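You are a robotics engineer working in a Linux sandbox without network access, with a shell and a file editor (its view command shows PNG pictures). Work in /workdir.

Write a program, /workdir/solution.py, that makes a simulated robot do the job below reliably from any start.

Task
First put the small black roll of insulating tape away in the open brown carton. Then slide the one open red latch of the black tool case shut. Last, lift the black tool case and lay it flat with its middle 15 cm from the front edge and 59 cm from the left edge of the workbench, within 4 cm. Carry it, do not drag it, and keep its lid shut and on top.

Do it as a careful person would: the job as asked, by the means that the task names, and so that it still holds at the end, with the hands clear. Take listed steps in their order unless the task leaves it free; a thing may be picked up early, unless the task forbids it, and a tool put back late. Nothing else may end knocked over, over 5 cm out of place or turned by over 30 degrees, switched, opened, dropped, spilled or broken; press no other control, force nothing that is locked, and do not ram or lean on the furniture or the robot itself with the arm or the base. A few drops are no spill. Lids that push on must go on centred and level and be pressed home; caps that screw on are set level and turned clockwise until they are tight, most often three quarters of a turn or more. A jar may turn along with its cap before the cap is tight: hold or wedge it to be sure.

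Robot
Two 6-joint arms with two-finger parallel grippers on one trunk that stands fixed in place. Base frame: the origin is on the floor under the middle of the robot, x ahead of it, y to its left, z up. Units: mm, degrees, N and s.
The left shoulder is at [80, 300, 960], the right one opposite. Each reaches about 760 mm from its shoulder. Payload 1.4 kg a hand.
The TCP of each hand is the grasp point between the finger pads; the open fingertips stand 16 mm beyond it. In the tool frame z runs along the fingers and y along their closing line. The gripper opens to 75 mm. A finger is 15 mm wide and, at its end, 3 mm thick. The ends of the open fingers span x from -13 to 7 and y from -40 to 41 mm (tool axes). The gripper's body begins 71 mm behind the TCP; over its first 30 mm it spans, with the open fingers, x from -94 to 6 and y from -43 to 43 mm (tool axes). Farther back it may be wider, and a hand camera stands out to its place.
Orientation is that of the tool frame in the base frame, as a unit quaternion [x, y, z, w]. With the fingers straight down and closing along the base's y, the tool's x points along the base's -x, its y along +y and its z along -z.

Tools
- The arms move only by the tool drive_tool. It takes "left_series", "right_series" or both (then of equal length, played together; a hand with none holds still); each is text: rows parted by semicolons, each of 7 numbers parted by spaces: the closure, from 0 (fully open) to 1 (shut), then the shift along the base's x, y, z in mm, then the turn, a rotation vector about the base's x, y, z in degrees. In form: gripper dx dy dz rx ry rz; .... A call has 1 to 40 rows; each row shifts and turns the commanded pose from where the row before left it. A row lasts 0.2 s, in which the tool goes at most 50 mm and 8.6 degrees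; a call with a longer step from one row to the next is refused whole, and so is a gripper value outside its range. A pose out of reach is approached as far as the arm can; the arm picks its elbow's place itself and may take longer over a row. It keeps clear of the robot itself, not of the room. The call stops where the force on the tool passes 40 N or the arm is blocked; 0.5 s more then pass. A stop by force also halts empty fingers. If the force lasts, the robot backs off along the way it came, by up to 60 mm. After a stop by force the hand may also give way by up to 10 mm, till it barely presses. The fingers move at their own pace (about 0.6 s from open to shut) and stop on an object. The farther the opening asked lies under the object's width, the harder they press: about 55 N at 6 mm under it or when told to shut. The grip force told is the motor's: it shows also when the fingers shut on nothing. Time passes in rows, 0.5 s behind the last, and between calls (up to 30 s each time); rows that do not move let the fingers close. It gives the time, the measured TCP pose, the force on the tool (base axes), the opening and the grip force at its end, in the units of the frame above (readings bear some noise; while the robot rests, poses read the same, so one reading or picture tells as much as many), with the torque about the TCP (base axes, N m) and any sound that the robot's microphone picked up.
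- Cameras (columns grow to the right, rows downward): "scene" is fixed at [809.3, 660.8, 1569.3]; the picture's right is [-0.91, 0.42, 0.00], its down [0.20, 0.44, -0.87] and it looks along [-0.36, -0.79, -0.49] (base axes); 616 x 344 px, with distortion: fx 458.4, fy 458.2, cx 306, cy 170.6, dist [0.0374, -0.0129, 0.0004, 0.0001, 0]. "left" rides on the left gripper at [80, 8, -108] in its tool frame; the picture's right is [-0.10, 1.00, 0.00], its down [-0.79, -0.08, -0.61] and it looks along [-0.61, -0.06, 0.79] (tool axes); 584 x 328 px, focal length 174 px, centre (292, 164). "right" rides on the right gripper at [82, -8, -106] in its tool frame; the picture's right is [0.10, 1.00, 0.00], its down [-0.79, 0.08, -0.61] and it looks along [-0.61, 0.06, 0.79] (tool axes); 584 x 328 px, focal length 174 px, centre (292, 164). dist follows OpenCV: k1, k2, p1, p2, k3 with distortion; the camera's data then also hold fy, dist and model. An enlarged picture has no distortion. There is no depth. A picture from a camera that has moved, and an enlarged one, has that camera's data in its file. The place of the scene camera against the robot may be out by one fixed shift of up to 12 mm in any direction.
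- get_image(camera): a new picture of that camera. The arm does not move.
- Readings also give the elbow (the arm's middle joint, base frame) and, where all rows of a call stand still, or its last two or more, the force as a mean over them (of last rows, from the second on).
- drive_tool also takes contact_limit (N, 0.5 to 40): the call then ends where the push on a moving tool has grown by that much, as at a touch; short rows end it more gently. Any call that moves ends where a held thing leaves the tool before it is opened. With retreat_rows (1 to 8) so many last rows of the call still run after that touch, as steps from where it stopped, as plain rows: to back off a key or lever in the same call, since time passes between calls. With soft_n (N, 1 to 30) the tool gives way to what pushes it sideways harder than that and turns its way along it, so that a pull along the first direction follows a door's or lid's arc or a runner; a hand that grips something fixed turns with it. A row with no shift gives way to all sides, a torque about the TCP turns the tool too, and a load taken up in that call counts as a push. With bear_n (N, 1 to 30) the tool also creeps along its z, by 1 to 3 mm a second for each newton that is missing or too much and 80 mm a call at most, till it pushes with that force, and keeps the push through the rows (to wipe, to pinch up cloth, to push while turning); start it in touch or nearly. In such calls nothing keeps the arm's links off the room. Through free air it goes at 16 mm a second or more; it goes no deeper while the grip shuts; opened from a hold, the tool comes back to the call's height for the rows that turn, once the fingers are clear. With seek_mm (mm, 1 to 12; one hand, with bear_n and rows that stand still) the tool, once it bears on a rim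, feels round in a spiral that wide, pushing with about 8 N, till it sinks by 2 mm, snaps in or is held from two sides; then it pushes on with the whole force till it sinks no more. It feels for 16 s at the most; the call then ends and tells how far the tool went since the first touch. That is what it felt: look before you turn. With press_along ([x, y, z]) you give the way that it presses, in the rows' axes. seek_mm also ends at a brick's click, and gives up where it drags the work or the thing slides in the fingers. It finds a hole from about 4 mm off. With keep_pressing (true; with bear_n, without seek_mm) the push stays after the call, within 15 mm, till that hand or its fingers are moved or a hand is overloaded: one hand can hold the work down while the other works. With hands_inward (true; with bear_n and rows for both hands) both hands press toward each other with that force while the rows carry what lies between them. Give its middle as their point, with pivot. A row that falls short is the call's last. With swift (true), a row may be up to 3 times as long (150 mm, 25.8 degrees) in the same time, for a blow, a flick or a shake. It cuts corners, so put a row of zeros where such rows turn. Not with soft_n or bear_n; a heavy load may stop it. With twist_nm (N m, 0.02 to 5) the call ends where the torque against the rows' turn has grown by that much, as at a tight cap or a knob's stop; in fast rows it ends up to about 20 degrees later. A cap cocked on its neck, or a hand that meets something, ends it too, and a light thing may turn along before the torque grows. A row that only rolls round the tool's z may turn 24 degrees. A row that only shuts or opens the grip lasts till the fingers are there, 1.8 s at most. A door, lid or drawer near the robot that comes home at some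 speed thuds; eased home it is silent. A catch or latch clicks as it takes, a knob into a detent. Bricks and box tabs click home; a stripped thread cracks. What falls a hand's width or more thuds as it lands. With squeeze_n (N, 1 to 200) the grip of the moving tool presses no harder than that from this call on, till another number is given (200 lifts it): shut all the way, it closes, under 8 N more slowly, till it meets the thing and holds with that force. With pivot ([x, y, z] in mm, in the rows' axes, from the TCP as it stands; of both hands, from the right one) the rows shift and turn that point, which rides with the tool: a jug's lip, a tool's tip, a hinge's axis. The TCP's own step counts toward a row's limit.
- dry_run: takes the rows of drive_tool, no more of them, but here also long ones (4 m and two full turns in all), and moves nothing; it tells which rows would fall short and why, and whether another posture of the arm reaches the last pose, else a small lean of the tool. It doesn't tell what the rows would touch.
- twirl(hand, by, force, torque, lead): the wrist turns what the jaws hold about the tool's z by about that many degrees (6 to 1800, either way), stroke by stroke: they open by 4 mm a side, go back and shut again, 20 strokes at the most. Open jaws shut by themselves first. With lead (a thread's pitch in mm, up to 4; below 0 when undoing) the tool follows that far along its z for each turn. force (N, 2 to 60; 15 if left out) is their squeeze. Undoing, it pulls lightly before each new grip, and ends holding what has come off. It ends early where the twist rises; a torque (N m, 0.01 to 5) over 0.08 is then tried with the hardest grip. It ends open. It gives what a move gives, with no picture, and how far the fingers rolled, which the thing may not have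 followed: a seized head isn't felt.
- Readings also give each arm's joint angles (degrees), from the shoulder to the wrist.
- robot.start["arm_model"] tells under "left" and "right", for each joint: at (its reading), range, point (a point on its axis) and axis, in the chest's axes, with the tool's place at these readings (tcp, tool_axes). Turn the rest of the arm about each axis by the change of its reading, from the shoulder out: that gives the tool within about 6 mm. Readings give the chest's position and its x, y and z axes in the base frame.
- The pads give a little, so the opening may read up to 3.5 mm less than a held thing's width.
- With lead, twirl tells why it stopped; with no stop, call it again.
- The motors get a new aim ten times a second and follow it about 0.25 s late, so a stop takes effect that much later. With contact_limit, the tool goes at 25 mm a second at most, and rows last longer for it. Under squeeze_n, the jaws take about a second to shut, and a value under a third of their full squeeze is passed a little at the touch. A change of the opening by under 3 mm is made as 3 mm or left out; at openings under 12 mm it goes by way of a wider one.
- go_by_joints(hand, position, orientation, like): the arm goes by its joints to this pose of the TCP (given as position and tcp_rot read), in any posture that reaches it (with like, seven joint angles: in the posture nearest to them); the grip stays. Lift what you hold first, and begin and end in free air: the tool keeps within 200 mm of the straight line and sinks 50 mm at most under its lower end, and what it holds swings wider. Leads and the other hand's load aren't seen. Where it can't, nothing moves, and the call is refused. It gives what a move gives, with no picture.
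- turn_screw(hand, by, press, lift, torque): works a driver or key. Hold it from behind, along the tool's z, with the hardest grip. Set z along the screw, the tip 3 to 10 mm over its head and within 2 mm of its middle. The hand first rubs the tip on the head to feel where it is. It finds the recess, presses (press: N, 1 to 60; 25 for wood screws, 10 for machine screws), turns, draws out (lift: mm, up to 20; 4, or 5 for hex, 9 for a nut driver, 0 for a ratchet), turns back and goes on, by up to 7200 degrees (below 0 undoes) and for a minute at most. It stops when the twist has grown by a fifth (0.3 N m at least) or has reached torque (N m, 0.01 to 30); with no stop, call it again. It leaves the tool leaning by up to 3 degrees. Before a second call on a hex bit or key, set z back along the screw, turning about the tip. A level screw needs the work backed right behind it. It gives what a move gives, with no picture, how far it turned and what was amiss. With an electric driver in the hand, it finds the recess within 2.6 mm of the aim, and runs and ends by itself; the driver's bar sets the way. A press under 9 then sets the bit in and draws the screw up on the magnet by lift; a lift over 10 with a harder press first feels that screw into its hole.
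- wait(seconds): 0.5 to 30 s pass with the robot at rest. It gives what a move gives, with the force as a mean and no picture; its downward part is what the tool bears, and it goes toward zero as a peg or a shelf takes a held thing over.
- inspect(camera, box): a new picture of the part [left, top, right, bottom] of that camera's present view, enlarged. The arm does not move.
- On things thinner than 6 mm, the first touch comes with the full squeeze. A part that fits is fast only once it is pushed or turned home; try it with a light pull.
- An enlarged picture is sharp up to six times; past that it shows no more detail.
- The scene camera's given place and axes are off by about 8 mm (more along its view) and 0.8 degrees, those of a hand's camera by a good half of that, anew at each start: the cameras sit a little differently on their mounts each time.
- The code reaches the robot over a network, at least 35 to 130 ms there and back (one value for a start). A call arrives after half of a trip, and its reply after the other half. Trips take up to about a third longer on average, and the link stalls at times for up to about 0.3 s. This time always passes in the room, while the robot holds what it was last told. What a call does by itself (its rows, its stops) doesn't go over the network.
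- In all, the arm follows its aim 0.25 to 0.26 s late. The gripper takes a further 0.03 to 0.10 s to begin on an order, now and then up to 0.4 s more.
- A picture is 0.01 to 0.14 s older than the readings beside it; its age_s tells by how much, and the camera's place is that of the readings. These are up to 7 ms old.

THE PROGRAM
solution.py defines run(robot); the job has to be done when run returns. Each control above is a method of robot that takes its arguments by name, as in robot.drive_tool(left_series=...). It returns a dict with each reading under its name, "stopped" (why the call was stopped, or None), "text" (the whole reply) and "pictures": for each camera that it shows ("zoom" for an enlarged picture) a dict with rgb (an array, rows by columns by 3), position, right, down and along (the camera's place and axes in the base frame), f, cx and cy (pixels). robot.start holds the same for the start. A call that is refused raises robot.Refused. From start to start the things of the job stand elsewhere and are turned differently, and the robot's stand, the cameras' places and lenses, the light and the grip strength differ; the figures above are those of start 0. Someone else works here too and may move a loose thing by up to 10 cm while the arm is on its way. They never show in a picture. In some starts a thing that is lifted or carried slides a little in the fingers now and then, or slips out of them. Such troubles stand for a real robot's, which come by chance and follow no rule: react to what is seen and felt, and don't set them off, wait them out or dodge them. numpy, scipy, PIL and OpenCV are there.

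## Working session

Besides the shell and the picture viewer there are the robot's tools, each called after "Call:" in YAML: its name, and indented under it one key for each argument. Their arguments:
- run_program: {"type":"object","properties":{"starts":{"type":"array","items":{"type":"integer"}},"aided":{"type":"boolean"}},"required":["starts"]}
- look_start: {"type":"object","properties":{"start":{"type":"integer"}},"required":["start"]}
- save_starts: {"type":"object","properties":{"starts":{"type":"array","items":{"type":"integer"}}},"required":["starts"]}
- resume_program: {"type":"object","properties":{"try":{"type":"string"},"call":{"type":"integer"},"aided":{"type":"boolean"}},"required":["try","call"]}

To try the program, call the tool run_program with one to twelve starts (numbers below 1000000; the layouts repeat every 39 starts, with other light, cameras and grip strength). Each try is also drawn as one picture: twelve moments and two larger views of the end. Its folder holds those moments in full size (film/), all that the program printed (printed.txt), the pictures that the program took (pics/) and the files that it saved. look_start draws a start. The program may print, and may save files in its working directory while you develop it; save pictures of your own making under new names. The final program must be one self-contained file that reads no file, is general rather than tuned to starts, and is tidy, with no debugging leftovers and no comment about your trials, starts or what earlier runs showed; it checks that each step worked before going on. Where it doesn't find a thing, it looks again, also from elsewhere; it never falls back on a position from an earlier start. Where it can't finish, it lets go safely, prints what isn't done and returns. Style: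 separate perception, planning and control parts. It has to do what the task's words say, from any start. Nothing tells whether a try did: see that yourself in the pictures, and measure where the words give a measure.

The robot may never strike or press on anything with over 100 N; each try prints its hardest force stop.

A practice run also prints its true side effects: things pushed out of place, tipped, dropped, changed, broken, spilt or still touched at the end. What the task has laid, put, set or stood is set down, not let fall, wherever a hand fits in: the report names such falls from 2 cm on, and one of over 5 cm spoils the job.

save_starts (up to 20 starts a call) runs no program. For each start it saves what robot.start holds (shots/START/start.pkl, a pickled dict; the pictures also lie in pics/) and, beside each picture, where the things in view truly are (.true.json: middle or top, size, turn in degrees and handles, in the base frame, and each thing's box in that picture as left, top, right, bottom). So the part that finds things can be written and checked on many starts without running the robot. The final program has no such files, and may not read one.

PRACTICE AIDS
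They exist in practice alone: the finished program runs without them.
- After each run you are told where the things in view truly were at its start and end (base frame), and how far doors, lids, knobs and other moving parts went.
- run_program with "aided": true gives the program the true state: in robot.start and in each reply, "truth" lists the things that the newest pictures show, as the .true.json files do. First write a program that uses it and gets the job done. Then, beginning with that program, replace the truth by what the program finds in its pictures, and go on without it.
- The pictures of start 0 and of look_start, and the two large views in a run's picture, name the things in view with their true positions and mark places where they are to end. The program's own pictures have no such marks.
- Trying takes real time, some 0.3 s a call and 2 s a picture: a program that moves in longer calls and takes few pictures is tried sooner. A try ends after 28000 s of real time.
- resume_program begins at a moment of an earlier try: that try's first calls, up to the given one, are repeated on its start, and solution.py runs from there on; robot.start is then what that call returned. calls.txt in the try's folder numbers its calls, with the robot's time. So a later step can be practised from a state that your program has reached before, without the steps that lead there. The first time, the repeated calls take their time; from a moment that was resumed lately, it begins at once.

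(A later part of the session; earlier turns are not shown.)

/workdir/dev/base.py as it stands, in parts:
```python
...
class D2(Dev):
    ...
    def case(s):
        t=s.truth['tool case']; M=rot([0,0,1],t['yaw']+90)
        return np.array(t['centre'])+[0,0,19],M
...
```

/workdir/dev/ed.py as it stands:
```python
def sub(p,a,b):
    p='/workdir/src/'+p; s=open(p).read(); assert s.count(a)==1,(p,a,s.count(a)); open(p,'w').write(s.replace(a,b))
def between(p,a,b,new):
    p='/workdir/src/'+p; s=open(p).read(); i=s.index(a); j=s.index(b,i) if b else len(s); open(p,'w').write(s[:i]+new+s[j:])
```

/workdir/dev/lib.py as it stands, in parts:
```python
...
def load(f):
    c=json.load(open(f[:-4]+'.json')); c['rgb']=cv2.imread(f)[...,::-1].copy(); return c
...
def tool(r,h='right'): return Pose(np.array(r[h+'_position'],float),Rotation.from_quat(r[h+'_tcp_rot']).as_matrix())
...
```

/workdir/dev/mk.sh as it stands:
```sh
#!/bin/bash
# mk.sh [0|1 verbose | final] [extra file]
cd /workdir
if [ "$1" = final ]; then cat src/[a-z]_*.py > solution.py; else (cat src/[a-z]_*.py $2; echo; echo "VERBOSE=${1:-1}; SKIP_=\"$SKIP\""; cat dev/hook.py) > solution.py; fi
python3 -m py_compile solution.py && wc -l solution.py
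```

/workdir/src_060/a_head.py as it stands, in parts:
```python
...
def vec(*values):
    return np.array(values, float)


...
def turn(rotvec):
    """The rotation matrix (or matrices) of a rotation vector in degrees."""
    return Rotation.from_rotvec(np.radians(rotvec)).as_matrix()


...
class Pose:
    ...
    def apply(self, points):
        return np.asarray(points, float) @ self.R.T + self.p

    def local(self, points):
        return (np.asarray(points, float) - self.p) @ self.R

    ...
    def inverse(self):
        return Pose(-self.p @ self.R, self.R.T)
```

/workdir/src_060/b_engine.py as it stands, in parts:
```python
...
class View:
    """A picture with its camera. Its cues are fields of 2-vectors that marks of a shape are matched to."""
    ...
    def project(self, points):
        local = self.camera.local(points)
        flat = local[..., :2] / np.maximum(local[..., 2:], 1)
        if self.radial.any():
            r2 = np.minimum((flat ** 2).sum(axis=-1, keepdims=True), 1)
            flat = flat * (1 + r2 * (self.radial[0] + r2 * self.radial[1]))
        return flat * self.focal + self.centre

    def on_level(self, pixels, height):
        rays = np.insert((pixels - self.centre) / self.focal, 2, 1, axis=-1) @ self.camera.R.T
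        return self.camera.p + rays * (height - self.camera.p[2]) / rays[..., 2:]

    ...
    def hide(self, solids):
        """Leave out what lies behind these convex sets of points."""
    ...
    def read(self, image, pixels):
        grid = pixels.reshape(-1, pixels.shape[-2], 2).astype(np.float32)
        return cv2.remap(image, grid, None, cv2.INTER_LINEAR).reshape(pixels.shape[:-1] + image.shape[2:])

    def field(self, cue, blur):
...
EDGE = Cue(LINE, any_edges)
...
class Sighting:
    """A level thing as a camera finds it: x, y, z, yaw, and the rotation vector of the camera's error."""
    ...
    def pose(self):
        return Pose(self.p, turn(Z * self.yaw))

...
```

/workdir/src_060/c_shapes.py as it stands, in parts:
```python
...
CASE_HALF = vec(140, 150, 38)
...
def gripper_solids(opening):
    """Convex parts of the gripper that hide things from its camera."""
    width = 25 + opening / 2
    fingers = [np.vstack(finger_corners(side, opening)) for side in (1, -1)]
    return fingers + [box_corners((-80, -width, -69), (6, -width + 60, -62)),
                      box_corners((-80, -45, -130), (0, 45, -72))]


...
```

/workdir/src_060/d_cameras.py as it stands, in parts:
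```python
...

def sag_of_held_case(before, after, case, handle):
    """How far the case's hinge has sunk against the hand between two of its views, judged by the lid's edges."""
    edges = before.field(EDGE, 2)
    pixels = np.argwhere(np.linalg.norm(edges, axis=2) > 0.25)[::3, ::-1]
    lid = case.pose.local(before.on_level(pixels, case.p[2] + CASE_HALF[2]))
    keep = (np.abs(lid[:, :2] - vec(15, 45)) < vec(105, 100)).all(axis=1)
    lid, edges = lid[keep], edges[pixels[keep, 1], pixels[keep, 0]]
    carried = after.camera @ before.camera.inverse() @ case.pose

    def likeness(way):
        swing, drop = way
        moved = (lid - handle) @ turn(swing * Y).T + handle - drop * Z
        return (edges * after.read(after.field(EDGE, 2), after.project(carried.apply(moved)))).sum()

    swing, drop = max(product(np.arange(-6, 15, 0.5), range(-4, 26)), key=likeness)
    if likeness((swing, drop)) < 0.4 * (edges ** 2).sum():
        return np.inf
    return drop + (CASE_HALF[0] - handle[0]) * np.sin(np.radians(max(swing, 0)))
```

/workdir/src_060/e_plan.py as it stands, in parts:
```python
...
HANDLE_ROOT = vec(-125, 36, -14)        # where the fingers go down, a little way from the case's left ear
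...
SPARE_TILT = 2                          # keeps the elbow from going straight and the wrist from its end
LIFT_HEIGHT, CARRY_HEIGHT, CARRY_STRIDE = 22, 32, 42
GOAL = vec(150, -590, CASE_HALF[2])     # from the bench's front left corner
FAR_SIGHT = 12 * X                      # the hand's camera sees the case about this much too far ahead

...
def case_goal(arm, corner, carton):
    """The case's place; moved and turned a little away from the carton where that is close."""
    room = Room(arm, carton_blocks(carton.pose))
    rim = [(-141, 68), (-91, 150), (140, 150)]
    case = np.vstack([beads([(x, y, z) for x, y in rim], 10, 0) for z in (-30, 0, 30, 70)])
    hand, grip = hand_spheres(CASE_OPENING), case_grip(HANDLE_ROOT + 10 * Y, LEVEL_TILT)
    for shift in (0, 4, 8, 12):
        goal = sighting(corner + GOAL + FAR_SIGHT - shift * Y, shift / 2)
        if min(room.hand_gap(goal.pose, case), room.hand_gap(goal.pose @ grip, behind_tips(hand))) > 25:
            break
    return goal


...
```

```bash
cd /workdir; for s in 130 134 139 140; do echo "== $s"; awk '{printf "%s:%s%s ", $1,$2,substr($4,1,1)}' runs/060_start$s/calls.txt | tr ' ' '\n' | tail -62 | tr '\n' ' '; echo; done; cat > dev/cy.py <<'E'
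import pickle,sys,numpy as np
for d in sys.argv[1:]:
    L=[e for e in pickle.load(open(d+'/log.pkl','rb')) if e[0]=='call']; print(d); last=None
    for _,i,n,k,r in L[-32:]:
        T={t['name']:t for t in r.get('truth',[])}
        if n!='drive_tool' and 'tool case' in T:
            s=(T['tool case']['centre'],T.get('tool case lid',{}).get('pivot'),T['tool case']['handles'][0])
            if s!=last: print('  ',i,s)
            last=s
E
python3 dev/cy.py runs/062_start140 runs/062_start134
```

```text
== 130
122:298.1i 123:301.4d 124:303.9d 125:304.6d 126:304.7i 127:307.1d 128:308.0d 129:308.8d 130:309.5d 131:309.6i 132:312.8d 133:314.0d 134:315.2d 135:318.0d 136:319.4d 137:319.5g 138:321.7d 139:322.6d 140:322.7g 141:325.4d 142:325.5g 143:327.7d 144:327.8g 145:330.1d 146:330.2g 147:332.9d 148:333.0g 149:336.8d 150:338.4d 151:340.6d 152:341.4d 153:346.4d 154:346.5i 155:354.9d 156:359.5d 157:359.6i 158:362.3d 159:363.1d 160:363.9d 161:363.9i 162:367.2d 163:368.0d 164:368.8d 165:369.6d 166:370.8d 167:373.8d 168:375.1d 169:375.2g 170:377.0d 171:377.8d 172:377.9g 173:380.3d 174:380.3g 175:382.0d 176:382.1g 177:384.7d 178:387.4d 179:389.0d 180:391.2d 181:392.1d 182:398.7d 183:398.8i 
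== 134
87:192.0d 88:201.6d 89:203.6d 90:204.4d 91:204.5i 92:205.7i 93:210.7d 94:210.8i 95:213.5d 96:217.6d 97:217.6i 98:220.1d 99:221.1d 100:221.2i 101:224.3d 102:225.5d 103:228.8d 104:230.2d 105:230.3g 106:232.1d 107:233.0d 108:233.1g 109:235.7d 110:235.8g 111:239.2d 112:239.3g 113:242.8d 114:244.7d 115:246.9d 116:248.0d 117:252.1d 118:252.1i 119:260.9d 120:265.0d 121:265.1i 122:267.6d 123:268.4d 124:268.5i 125:271.9d 126:272.7d 127:273.5d 128:274.2d 129:275.4d 130:278.5d 131:279.9d 132:280.0g 133:281.8d 134:282.6d 135:282.7g 136:285.1d 137:285.2g 138:287.6d 139:287.7g 140:290.7d 141:290.8g 142:293.8d 143:296.4d 144:298.1d 145:300.3d 146:301.1d 147:307.6d 148:307.7i 
== 139
121:289.1d 122:289.9d 123:291.0d 124:292.4d 125:301.5d 126:302.5d 127:302.7i 128:311.0i 129:316.4d 130:316.5i 131:319.4d 132:322.4d 133:322.6i 134:325.2d 135:326.1d 136:326.2i 137:329.6d 138:330.4d 139:331.7d 140:334.5d 141:335.9d 142:336.0g 143:337.9d 144:338.7d 145:338.9g 146:341.1d 147:341.2g 148:344.8d 149:346.5d 150:348.7d 151:349.5d 152:354.4d 153:354.6i 154:357.3d 155:362.4d 156:362.5i 157:365.0d 158:366.0d 159:366.8d 160:367.0i 161:370.4d 162:371.2d 163:372.6d 164:376.0d 165:377.4d 166:377.5g 167:379.4d 168:380.2d 169:380.4g 170:382.7d 171:382.8g 172:384.8d 173:384.9g 174:387.1d 175:387.3g 176:390.0d 177:392.6d 178:394.2d 179:396.6d 180:397.4d 181:403.8d 182:403.9i 
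== 140
102:236.9i 103:244.7i 104:249.8d 105:249.9i 106:252.6d 107:257.0d 108:257.1i 109:259.4d 110:260.2d 111:261.0d 112:261.0i 113:271.1d 114:271.9d 115:272.7d 116:273.6d 117:274.8d 118:277.6d 119:279.0d 120:279.1g 121:281.1d 122:282.1d 123:282.2g 124:284.4d 125:284.5g 126:287.0d 127:287.1g 128:291.5d 129:293.1d 130:295.3d 131:296.3d 132:301.0d 133:301.1i 134:311.1d 135:315.3d 136:316.1d 137:316.2i 138:319.0d 139:319.1i 140:322.3d 141:323.1d 142:323.9d 143:324.7d 144:325.9d 145:328.7d 146:330.1d 147:330.1g 148:332.0d 149:332.8d 150:332.8g 151:335.2d 152:335.3g 153:337.6d 154:337.7g 155:339.9d 156:340.0g 157:342.8d 158:345.4d 159:347.0d 160:349.2d 161:350.0d 162:356.3d 163:356.3i 
runs/062_start140
   101 ([664.0, -386.0, 919.0], [799.0, -386.0, 938.0], [535.0, -386.0, 938.0])
   112 ([661.0, -383.0, 922.0], [795.0, -387.0, 946.0], [532.0, -379.0, 936.0])
   115 ([655.0, -384.0, 938.0], [789.0, -387.0, 963.0], [526.0, -383.0, 953.0])
   117 ([622.0, -397.0, 963.0], [755.0, -404.0, 989.0], [492.0, -391.0, 977.0])
   119 ([617.0, -395.0, 953.0], [751.0, -402.0, 976.0], [487.0, -391.0, 969.0])
   121 ([578.0, -399.0, 954.0], [712.0, -406.0, 977.0], [448.0, -394.0, 970.0])
   123 ([539.0, -402.0, 955.0], [673.0, -410.0, 978.0], [410.0, -396.0, 970.0])
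   125 ([499.0, -407.0, 958.0], [633.0, -416.0, 982.0], [370.0, -400.0, 972.0])
   132 ([494.0, -402.0, 919.0], [628.0, -407.0, 938.0], [365.0, -398.0, 938.0])
runs/062_start134
   97 ([615.0, -435.0, 919.0], [750.0, -437.0, 938.0], [486.0, -434.0, 938.0])
   110 ([612.0, -432.0, 920.0], [746.0, -437.0, 942.0], [482.0, -428.0, 937.0])
   113 ([613.0, -426.0, 941.0], [747.0, -428.0, 963.0], [483.0, -425.0, 957.0])
   115 ([578.0, -431.0, 945.0], [713.0, -434.0, 966.0], [449.0, -430.0, 962.0])
   117 ([533.0, -431.0, 954.0], [667.0, -435.0, 977.0], [403.0, -428.0, 970.0])
   119 ([491.0, -432.0, 955.0], [625.0, -437.0, 978.0], [361.0, -429.0, 970.0])
   121 ([451.0, -437.0, 957.0], [586.0, -443.0, 981.0], [322.0, -433.0, 972.0])
   128 ([445.0, -433.0, 919.0], [580.0, -433.0, 938.0], [316.0, -432.0, 938.0])
```

```bash
cd /workdir; cat > solution.py <<'E'
def run(robot):
    T={}
    for c in ('right','scene'):
        T.update({t['name']:t for t in robot.get_image(camera=c).get('truth',[])})
    print(T['tool case']['centre'],T['tool case lid'].get('pivot'),T['tool case']['handles'][0],[T.get(n,{}).get('centre') for n in ('left case latch','right case latch')])
E
```

```text
(no output)
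```

Call:
resume_program:
  try: "060_start140"
  call: 127
  aided: true

```text
start 140: the program ran to its end; ended at 287 s after 2 calls; force stops 0; side effects: case is still touched; case lid is still touched; picture: runs/063_start140/film.png
truly, at the start (base frame, mm): insulating tape roll middle [670.0, -420.0, 984.0], turned -90.0 degrees; small carton middle [474.0, -69.0, 934.0], turned 106.0 degrees; left case latch middle [561.0, -258.0, 938.0], slid to 26.0 (shut 0.0, open 26.0); tool case middle [663.0, -385.0, 919.0], turned -90.0 degrees; workbench top top [680.0, -660.0, 900.0], turned -90.0 degrees; back carton flap middle [412.0, -87.0, 1001.0], turned to -0.0 degrees (shut -100.0, open 104.0); cable scrap middle [622.0, 471.0, 904.0], turned -50.0 degrees; brass spacer middle [475.0, -71.0, 914.0], turned 126.0 degrees; brass spacer middle [500.0, -88.0, 914.0], turned 106.0 degrees; right case latch middle [548.0, -489.0, 938.0], slid to 0.0 (shut 0.0, open 26.0); brass spacer middle [487.0, -43.0, 914.0], turned 146.0 degrees; side carton flap middle [461.0, -24.0, 986.0], turned to 0.0 degrees (shut -130.0, open 80.0); cable scrap middle [683.0, 490.0, 904.0], turned -90.0 degrees; tool case lid middle [665.0, -385.0, 962.0], turned to -0.0 degrees (shut 0.0, open 175.0); wired control panel middle [696.0, -83.0, 922.0], turned -90.0 degrees; flux pen middle [641.0, -601.0, 910.0], turned 138.0 degrees
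truly, at the end (base frame, mm): insulating tape roll middle [496.0, -69.0, 932.0], turned 8.0 degrees; small carton middle [474.0, -69.0, 934.0], turned 106.0 degrees; left case latch middle [520.0, -301.0, 982.0], slid to 0.0 (shut 0.0, open 26.0); tool case middle [627.0, -411.0, 957.0], turned -94.0 degrees; workbench top top [680.0, -660.0, 900.0], turned -90.0 degrees; tool case lid middle [629.0, -414.0, 1001.0], turned to 0.2 degrees (shut 0.0, open 175.0); right case latch middle [506.0, -509.0, 972.0], slid to 0.0 (shut 0.0, open 26.0); flux pen middle [641.0, -601.0, 910.0], turned 138.0 degrees; cable scrap middle [622.0, 471.0, 904.0], turned -50.0 degrees; back carton flap middle [412.0, -87.0, 1001.0], turned to -0.0 degrees (shut -100.0, open 104.0); brass spacer middle [475.0, -71.0, 914.0], turned 126.0 degrees; flux pen cap middle [636.0, -633.0, 910.0], turned 99.0 degrees; wired control panel middle [696.0, -83.0, 922.0], turned -90.0 degrees; side carton flap middle [461.0, -24.0, 986.0], turned to 0.0 degrees (shut -130.0, open 80.0); cable scrap middle [683.0, 490.0, 904.0], turned -90.0 degrees; drill battery middle [788.0, -597.0, 922.0], turned -123.0 degrees
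truly, parts that move: left case latch slides from 0 (shut) to 26 (open) mm: 26 at the start, -0 to 26 on the way, 0 at the end; back carton flap turns from -100 (shut) to 104 (open) degrees: -0 at the start, -0 to -0 on the way, -0 at the end; right case latch slides from 0 (shut) to 26 (open) mm: 0 at the start, 0 to 0 on the way, 0 at the end; side carton flap turns from -130 (shut) to 80 (open) degrees: 0 at the start, 0 to 0 on the way, 0 at the end; tool case lid turns from 0 (shut) to 175 (open) degrees: -0 at the start, -0 to 0.2 on the way, 0.2 at the end; lamp lower arm turns from -3 (shut) to 45 (open) degrees: -0 at the start, -0 to -0 on the way, -0 at the end; lamp swivel turns from -100 (shut) to 5 (open) degrees: -0 at the start, -0 to -0 on the way, -0 at the end; lamp upper arm turns from -30 (shut) to 50 (open) degrees: -0 at the start, -0 to -0 on the way, -0 at the end
[627.0, -411.0, 957.0] [762.0, -421.0, 976.0] [499.0, -404.0, 977.0] [[520.0, -301.0, 982.0], [506.0, -509.0, 972.0]]
```

Call:
resume_program:
  try: "060_start134"
  call: 112
  aided: true

```text
start 134: the program ran to its end; ended at 240 s after 2 calls; force stops 0; side effects: case is still touched; case lid is still touched; case doesn't lie flat; picture: runs/064_start134/film.png
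truly, at the start (base frame, mm): insulating tape roll middle [620.0, -470.0, 984.0], turned -90.0 degrees; small carton middle [458.0, -82.0, 934.0], turned 40.0 degrees; left case latch middle [511.0, -308.0, 938.0], slid to 26.0 (shut 0.0, open 26.0); tool case middle [613.0, -435.0, 919.0], turned -90.0 degrees; workbench top top [630.0, -710.0, 900.0], turned -90.0 degrees; right case latch middle [498.0, -539.0, 938.0], slid to 0.0 (shut 0.0, open 26.0); back carton flap middle [416.0, -33.0, 1001.0], turned to -0.0 degrees (shut -100.0, open 104.0); tool case lid middle [615.0, -435.0, 962.0], turned to -0.0 degrees (shut 0.0, open 175.0); side carton flap middle [494.0, -52.0, 986.0], turned to 0.0 degrees (shut -130.0, open 80.0); flux pen middle [591.0, -651.0, 910.0], turned 138.0 degrees; brass spacer middle [452.0, -113.0, 914.0], turned 40.0 degrees; brass spacer middle [456.0, -83.0, 914.0], turned 60.0 degrees; flux pen cap middle [586.0, -683.0, 910.0], turned 99.0 degrees
truly, at the end (base frame, mm): insulating tape roll middle [468.0, -101.0, 932.0], turned -32.0 degrees; small carton middle [458.0, -82.0, 934.0], turned 40.0 degrees; left case latch middle [456.0, -327.0, 983.0], slid to 0.0 (shut 0.0, open 26.0); tool case middle [564.0, -433.0, 941.0], turned -91.0 degrees; workbench top top [630.0, -710.0, 900.0], turned -90.0 degrees; tool case lid middle [574.0, -433.0, 983.0], turned to -0.0 degrees (shut 0.0, open 175.0); brass spacer middle [456.0, -83.0, 914.0], turned 60.0 degrees; wired control panel middle [646.0, -133.0, 922.0], turned -90.0 degrees; flux pen cap middle [586.0, -683.0, 910.0], turned 99.0 degrees; side carton flap middle [494.0, -52.0, 986.0], turned to 0.0 degrees (shut -130.0, open 80.0); back carton flap middle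 [416.0, -33.0, 1001.0], turned to -0.0 degrees (shut -100.0, open 104.0); left battery release tab middle [755.0, -611.0, 927.0], slid to -0.0 (shut 0.0, open 3.0); drill battery middle [738.0, -647.0, 922.0], turned -123.0 degrees; cordless drill middle [750.0, -647.0, 1040.0], turned -123.0 degrees; ball bearing middle [630.0, -736.0, 905.0], turned -90.0 degrees; terminal block middle [850.0, -329.0, 907.0], turned -72.0 degrees
truly, parts that move: left case latch slides from 0 (shut) to 26 (open) mm: 26 at the start, -0 to 26 on the way, 0 at the end; right case latch slides from 0 (shut) to 26 (open) mm: 0 at the start, 0 to 0 on the way, 0 at the end; back carton flap turns from -100 (shut) to 104 (open) degrees: -0 at the start, -0 to -0 on the way, -0 at the end; tool case lid turns from 0 (shut) to 175 (open) degrees: -0 at the start, -0 to -0 on the way, -0 at the end; side carton flap turns from -130 (shut) to 80 (open) degrees: 0 at the start, 0 to 0 on the way, 0 at the end; lamp upper arm turns from -30 (shut) to 50 (open) degrees: -0 at the start, -0 to -0 on the way, -0 at the end; lamp lower arm turns from -3 (shut) to 45 (open) degrees: -0 at the start, -0 to -0 on the way, -0 at the end; lamp swivel turns from -100 (shut) to 5 (open) degrees: -0 at the start, -0 to -0 on the way, -0 at the end
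[564.0, -433.0, 941.0] [700.0, -434.0, 933.0] [441.0, -431.0, 985.0] [[456.0, -327.0, 983.0], None]
```

Call:
resume_program:
  try: "060_start139"
  call: 147
  aided: true

```text
start 139: the program ran to its end; ended at 342 s after 2 calls; force stops 0; side effects: case is still touched; case lid is still touched; picture: runs/065_start139/film.png
truly, at the start (base frame, mm): insulating tape roll middle [670.0, -420.0, 984.0], turned -90.0 degrees; small carton middle [505.0, -116.0, 934.0], turned 97.0 degrees; left case latch middle [561.0, -258.0, 938.0], slid to 26.0 (shut 0.0, open 26.0); tool case middle [663.0, -385.0, 919.0], turned -90.0 degrees; workbench top top [680.0, -660.0, 900.0], turned -90.0 degrees; back carton flap middle [441.0, -123.0, 1001.0], turned to -0.0 degrees (shut -100.0, open 104.0); cable scrap middle [622.0, 471.0, 904.0], turned -50.0 degrees; right case latch middle [548.0, -489.0, 938.0], slid to 0.0 (shut 0.0, open 26.0); side carton flap middle [500.0, -70.0, 986.0], turned to 0.0 degrees (shut -130.0, open 80.0); cable scrap middle [683.0, 490.0, 904.0], turned -90.0 degrees; tool case lid middle [665.0, -385.0, 962.0], turned to -0.0 degrees (shut 0.0, open 175.0); wired control panel middle [696.0, -83.0, 922.0], turned -90.0 degrees; flux pen middle [641.0, -601.0, 910.0], turned 138.0 degrees
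truly, at the end (base frame, mm): small carton middle [505.0, -116.0, 934.0], turned 97.0 degrees; left case latch middle [515.0, -277.0, 964.0], slid to 0.0 (shut 0.0, open 26.0); tool case middle [626.0, -382.0, 932.0], turned -91.0 degrees; tool case lid middle [630.0, -384.0, 976.0], turned to 0.2 degrees (shut 0.0, open 175.0); back carton flap middle [441.0, -123.0, 1001.0], turned to -0.0 degrees (shut -100.0, open 104.0); side carton flap middle [500.0, -70.0, 986.0], turned to 0.0 degrees (shut -130.0, open 80.0); cable scrap middle [622.0, 471.0, 904.0], turned -50.0 degrees; wired control panel middle [696.0, -83.0, 922.0], turned -90.0 degrees; cable scrap middle [683.0, 490.0, 904.0], turned -90.0 degrees; left battery release tab middle [805.0, -561.0, 927.0], slid to -0.0 (shut 0.0, open 3.0); drill battery middle [788.0, -597.0, 922.0], turned -123.0 degrees; ball bearing middle [680.0, -686.0, 905.0], turned -90.0 degrees; cordless drill middle [800.0, -597.0, 1040.0], turned -123.0 degrees; terminal block middle [900.0, -279.0, 907.0], turned -72.0 degrees; lamp lower arm middle [830.0, -117.0, 1137.0], turned to -0.0 degrees (shut -3.0, open 45.0)
truly, parts that move: left case latch slides from 0 (shut) to 26 (open) mm: 26 at the start, -0 to 26 on the way, 0 at the end; back carton flap turns from -100 (shut) to 104 (open) degrees: -0 at the start, -0 to -0 on the way, -0 at the end; right case latch slides from 0 (shut) to 26 (open) mm: 0 at the start, 0 to 0 on the way, 0 at the end; side carton flap turns from -130 (shut) to 80 (open) degrees: 0 at the start, 0 to 0 on the way, 0 at the end; tool case lid turns from 0 (shut) to 175 (open) degrees: -0 at the start, -0 to 0.2 on the way, 0.2 at the end; lamp upper arm turns from -30 (shut) to 50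 (open) degrees: -0 at the start, -0 to -0 on the way, -0 at the end; lamp lower arm turns from -3 (shut) to 45 (open) degrees: -0 at the start, -0 to -0 on the way, -0 at the end; lamp swivel turns from -100 (shut) to 5 (open) degrees: -0 at the start, -0 to -0 on the way, -0 at the end
[626.0, -382.0, 932.0] [762.0, -386.0, 943.0] [498.0, -380.0, 960.0] [[515.0, -277.0, 964.0], None]
```

Call:
resume_program:
  try: "060_start130"
  call: 148
  aided: true

```text
start 130: the program ran to its end; ended at 333 s after 2 calls; force stops 0; side effects: case is still touched; case lid is still touched; case doesn't lie flat; picture: runs/066_start130/film.png
truly, at the start (base frame, mm): insulating tape roll middle [720.0, -370.0, 984.0], turned -90.0 degrees; small carton middle [460.0, 50.0, 934.0], turned -60.0 degrees; tool case middle [713.0, -335.0, 919.0], turned -90.0 degrees; workbench top top [730.0, -610.0, 900.0], turned -90.0 degrees; back carton flap middle [516.0, 82.0, 1001.0], turned to -0.0 degrees (shut -100.0, open 104.0); side carton flap middle [483.0, 9.0, 986.0], turned to 0.0 degrees (shut -130.0, open 80.0); right case latch middle [598.0, -439.0, 938.0], slid to 0.0 (shut 0.0, open 26.0); cable scrap middle [672.0, 521.0, 904.0], turned -50.0 degrees; cable scrap middle [733.0, 540.0, 904.0], turned -90.0 degrees; tool case lid middle [715.0, -335.0, 962.0], turned to -0.0 degrees (shut 0.0, open 175.0)
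truly, at the end (base frame, mm): small carton middle [460.0, 50.0, 934.0], turned -60.0 degrees; left case latch middle [479.0, -225.0, 981.0], slid to 0.0 (shut 0.0, open 26.0); tool case middle [595.0, -324.0, 945.0], turned -89.0 degrees; tool case lid middle [600.0, -329.0, 988.0], turned to 0.3 degrees (shut 0.0, open 175.0); right case latch middle [484.0, -433.0, 960.0], slid to 0.0 (shut 0.0, open 26.0); back carton flap middle [516.0, 82.0, 1001.0], turned to -0.0 degrees (shut -100.0, open 104.0); side carton flap middle [483.0, 9.0, 986.0], turned to 0.0 degrees (shut -130.0, open 80.0); flux pen middle [691.0, -551.0, 910.0], turned 138.0 degrees; cable scrap middle [672.0, 521.0, 904.0], turned -50.0 degrees; flux pen cap middle [686.0, -583.0, 910.0], turned 99.0 degrees; wired control panel middle [746.0, -33.0, 922.0], turned -90.0 degrees; cable scrap middle [733.0, 540.0, 904.0], turned -90.0 degrees; right battery release tab middle [813.0, -577.0, 927.0], slid to -0.0 (shut 0.0, open 3.0)
truly, parts that move: back carton flap turns from -100 (shut) to 104 (open) degrees: -0 at the start, -0 to -0 on the way, -0 at the end; side carton flap turns from -130 (shut) to 80 (open) degrees: 0 at the start, 0 to 0 on the way, 0 at the end; right case latch slides from 0 (shut) to 26 (open) mm: 0 at the start, 0 to 0 on the way, 0 at the end; tool case lid turns from 0 (shut) to 175 (open) degrees: -0 at the start, -0 to 0.3 on the way, 0.3 at the end; lamp upper arm turns from -30 (shut) to 50 (open) degrees: -0 at the start, -0 to -0 on the way, -0 at the end; drill trigger slides from 0 (shut) to 8 (open) mm: -0 at the start, -0 to -0 on the way, -0 at the end; lamp lower arm turns from -3 (shut) to 45 (open) degrees: -0 at the start, -0 to -0 on the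 way, -0 at the end; lamp swivel turns from -100 (shut) to 5 (open) degrees: -0 at the start, -0 to -0 on the way, -0 at the end
[595.0, -324.0, 945.0] [731.0, -323.0, 955.0] [467.0, -330.0, 971.0] [[479.0, -225.0, 981.0], [484.0, -433.0, 960.0]]
```

```bash
cd /workdir; cp dev/final_060.py solution.py
```

```text
(no output)
```

```bash
cd /workdir; cat > dev/sg.py <<'E'
exec(open('/workdir/dev/lib.py').read())
import types
def sag2(before, after, case, handle):
    edges = before.field(EDGE, 2)
    pixels = np.argwhere(np.linalg.norm(edges, axis=2) > 0.25)[::3, ::-1]
    lid = case.pose.local(before.on_level(pixels, case.p[2] + CASE_HALF[2]))
    keep = (np.abs(lid[:, :2] - vec(15, 45)) < vec(105, 100)).all(axis=1)
    lid, edges = lid[keep], edges[pixels[keep, 1], pixels[keep, 0]]
    carried = after.camera @ before.camera.inverse() @ case.pose
    swings, drops = (part.ravel() for part in np.mgrid[-6:15:0.5, -4:26])
    moved = (lid - handle) @ turn(-swings[:, None] * Y) + handle - drops[:, None, None] * Z
    likeness = (edges * after.read(after.field(EDGE, 2), after.project(carried.apply(moved)))).sum(axis=(1, 2))
    best = likeness.argmax()
    print(len(lid),'%.2f'%(likeness[best]/(edges**2).sum()),end=' ')
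    if likeness[best] < 0.4 * (edges ** 2).sum():
        return np.inf
    return drops[best] + (CASE_HALF[0] - handle[0]) * np.sin(np.radians(max(swings[best], 0)))
for d in sys.argv[1:]:
    L=pickle.load(open(d+'/log.pkl','rb')); case=None; T=None; V=[]
    for e in L:
        if e[0]=='fit' and e[2]=='tool case' and not V: case=Sighting(e[6],e[7])
        if e[0]=='call':
            r=e[4]
            if 'right_position' in r and e[2]=='drive_tool': T=tool(r); w=r['right_gripper_width']
            if e[2]=='get_image' and e[3]['camera']=='right' and 17<w<27 and case is not None and np.linalg.norm(case.pose.local(T.p)[:2]-HANDLE_ROOT[:2])<(25 if not V else 300):
                p=dict(r['pictures']['right']); p['rgb']=cv2.imdecode(p['rgb'],1); v=View(p,T.p); v.hide([T.apply(s) for s in gripper_solids(w)]); V.append((v,T))
    if not V: continue
    h=case.pose.local(V[0][1].p); print(d,end=': ')
    for v,T in V[1:4]:
        t=time.process_time(); a=sag_of_held_case(V[0][0],v,case,h); t1=time.process_time(); b=sag2(V[0][0],v,case,h); t2=time.process_time()
        print('%.1f %.1f (%.2f %.2f)'%(a,b,t1-t,t2-t1),end=' | ')
    print()
E
python3 dev/sg.py runs/06[12]_* runs/053_*
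```

```text
runs/061_start122: 6651 0.98 0.0 0.0 (1.26 2.72) | 6651 0.97 0.0 0.0 (1.21 1.97) | 6651 0.93 0.0 0.0 (1.19 1.94) | 
runs/061_start129: 5631 0.99 0.0 0.0 (1.05 1.55) | 5631 0.97 0.0 0.0 (1.00 1.51) | 5631 0.94 0.0 0.0 (1.02 1.50) | 
runs/061_start132: 7205 0.95 0.0 0.0 (1.27 2.29) | 7205 0.94 0.0 0.0 (1.23 2.08) | 7205 0.94 0.0 0.0 (1.27 2.11) | 
runs/062_start130: 6183 0.98 0.0 0.0 (0.84 1.37) | 6183 0.97 0.0 0.0 (0.61 1.44) | 6183 0.98 0.0 0.0 (0.62 1.40) | 
runs/062_start134: 6366 0.97 0.0 0.0 (1.24 2.09) | 6366 0.97 0.0 0.0 (1.17 1.83) | 6366 0.94 0.0 0.0 (1.18 1.95) | 
runs/062_start139: 4830 0.96 0.0 0.0 (1.01 1.40) | 4830 0.95 0.0 0.0 (0.98 1.60) | 4830 0.92 0.0 0.0 (0.98 1.27) | 
runs/062_start140: 6335 0.98 0.0 0.0 (1.22 1.96) | 6335 0.97 0.0 0.0 (1.19 1.98) | 6335 0.97 0.0 0.0 (1.16 1.77) | 
runs/053_start108: 5653 0.95 0.0 0.0 (1.12 1.69) | 5653 0.93 0.0 0.0 (1.10 1.78) | 5653 0.89 0.0 0.0 (1.10 1.61) | 
runs/053_start110: 6617 0.96 0.0 0.0 (1.33 2.23) | 6617 0.93 0.0 0.0 (1.29 1.98) | 6617 0.93 0.0 0.0 (1.29 2.02) | 
runs/053_start111: 6641 0.96 0.0 0.0 (1.19 2.06) | 6641 0.95 0.0 0.0 (1.24 2.03) | 6641 0.95 0.0 0.0 (1.27 1.99) | 
runs/053_start112: 6315 0.99 0.0 0.0 (1.22 1.91) | 6315 0.97 0.0 0.0 (1.20 2.00) | 6315 0.93 0.0 0.0 (1.20 2.02) | 
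runs/053_start113: 5965 0.92 0.0 0.0 (1.18 1.84) | 5965 0.90 0.0 0.0 (1.18 1.89) | 5965 0.91 0.0 0.0 (1.15 1.66) | 
runs/053_start115: 5491 0.98 0.0 0.0 (1.12 1.80) | 5491 0.95 0.0 0.0 (1.09 1.82) | 5491 0.91 0.0 0.0 (1.10 1.50) | 
runs/053_start116: 6741 0.92 0.0 0.0 (1.31 2.42) | 6741 0.36 inf inf (1.31 2.14) | 6741 0.69 -1.0 -1.0 (1.29 2.12) | 
runs/053_start145: 6072 0.96 0.0 0.0 (0.83 1.29) | 6072 0.95 0.0 0.0 (0.63 1.37) | 6072 0.95 0.0 0.0 (0.64 1.32) | 
```

```bash
cd /workdir; python3 - <<'E'
s=open('dev/sg.py').read()
i=s.index('def sag2'); j=s.index('for d in sys.argv')
src=open('src/d_cameras.py').read(); f=src[src.index('def sag_of_held_case'):].replace('sag_of_held_case','sag2').replace('[::3, ::-1]','[::23, ::-1]')
s=s[:i]+f+s[j:]
s=s.replace("print(d,end=': ')","").replace("V[1:4]","V[1:6]").replace("print('%.1f %.1f (%.2f %.2f)'%(a,b,t1-t,t2-t1),end=' | ')","N.append((t1-t,t2-t1)); (a!=0 or b!=0) and print(d[5:],'%.1f %.1f'%(a,b),end=' | ')").replace("    print()\n","print(len(N),np.mean(N,axis=0).round(2).tolist())\n").replace('import types','N=[]')
open('dev/sg2.py','w').write(s)
E
python3 dev/sg2.py $(ls -d runs/04[4-9]_* runs/05[0-3]_* | while read d; do [ -f $d/log.pkl ] && echo $d; done)
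```

```text
044_start46 16.5 16.5 | 044_start46 2.4 2.4 | 044_start46 2.4 2.4 | 044_start73 61.2 61.2 | 044_start75 55.9 55.9 | 044_start75 1.0 1.0 | 044_start75 1.0 1.0 | 044_start75 0.0 1.0 | 044_start75 0.0 1.0 | 045_start78 7.0 7.0 | 045_start78 7.0 7.0 | 045_start78 7.0 7.0 | 045_start78 7.0 7.0 | 045_start78 inf inf | 045_start91 2.3 2.3 | 045_start91 2.3 2.3 | 045_start91 2.3 2.3 | 045_start91 2.3 2.3 | 046_start100 62.4 62.4 | 046_start100 3.6 2.3 | 046_start100 3.6 2.3 | 046_start100 3.6 2.3 | 046_start100 2.3 2.3 | 046_start101 1.0 1.0 | 053_start116 inf inf | 053_start116 -1.0 0.0 | 053_start116 -1.0 0.0 | 053_start116 -1.0 0.0 | 177 [1.06, 0.19]
```

```bash
cd /workdir; python3 - <<'E'
exec(open('dev/ed.py').read())
sub('d_cameras.py','[::3, ::-1]','[::23, ::-1]')
sub('e_plan.py','CARRY_STRIDE = 22, 32, 42','CARRY_STRIDE = 22, 32, 24')
sub('e_plan.py',"FAR_SIGHT = 12 * X                      # the hand's camera sees the case about this much too far ahead","SIGHT_OFFSET = vec(12, -4, 0)           # of what the right hand's camera sees against what the left one sees")
sub('e_plan.py','GOAL + FAR_SIGHT -','GOAL + SIGHT_OFFSET -')
E
dev/mk.sh final; grep -n FAR_SIGHT solution.py; awk 'length>120' solution.py
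```

```text
1715 solution.py
```

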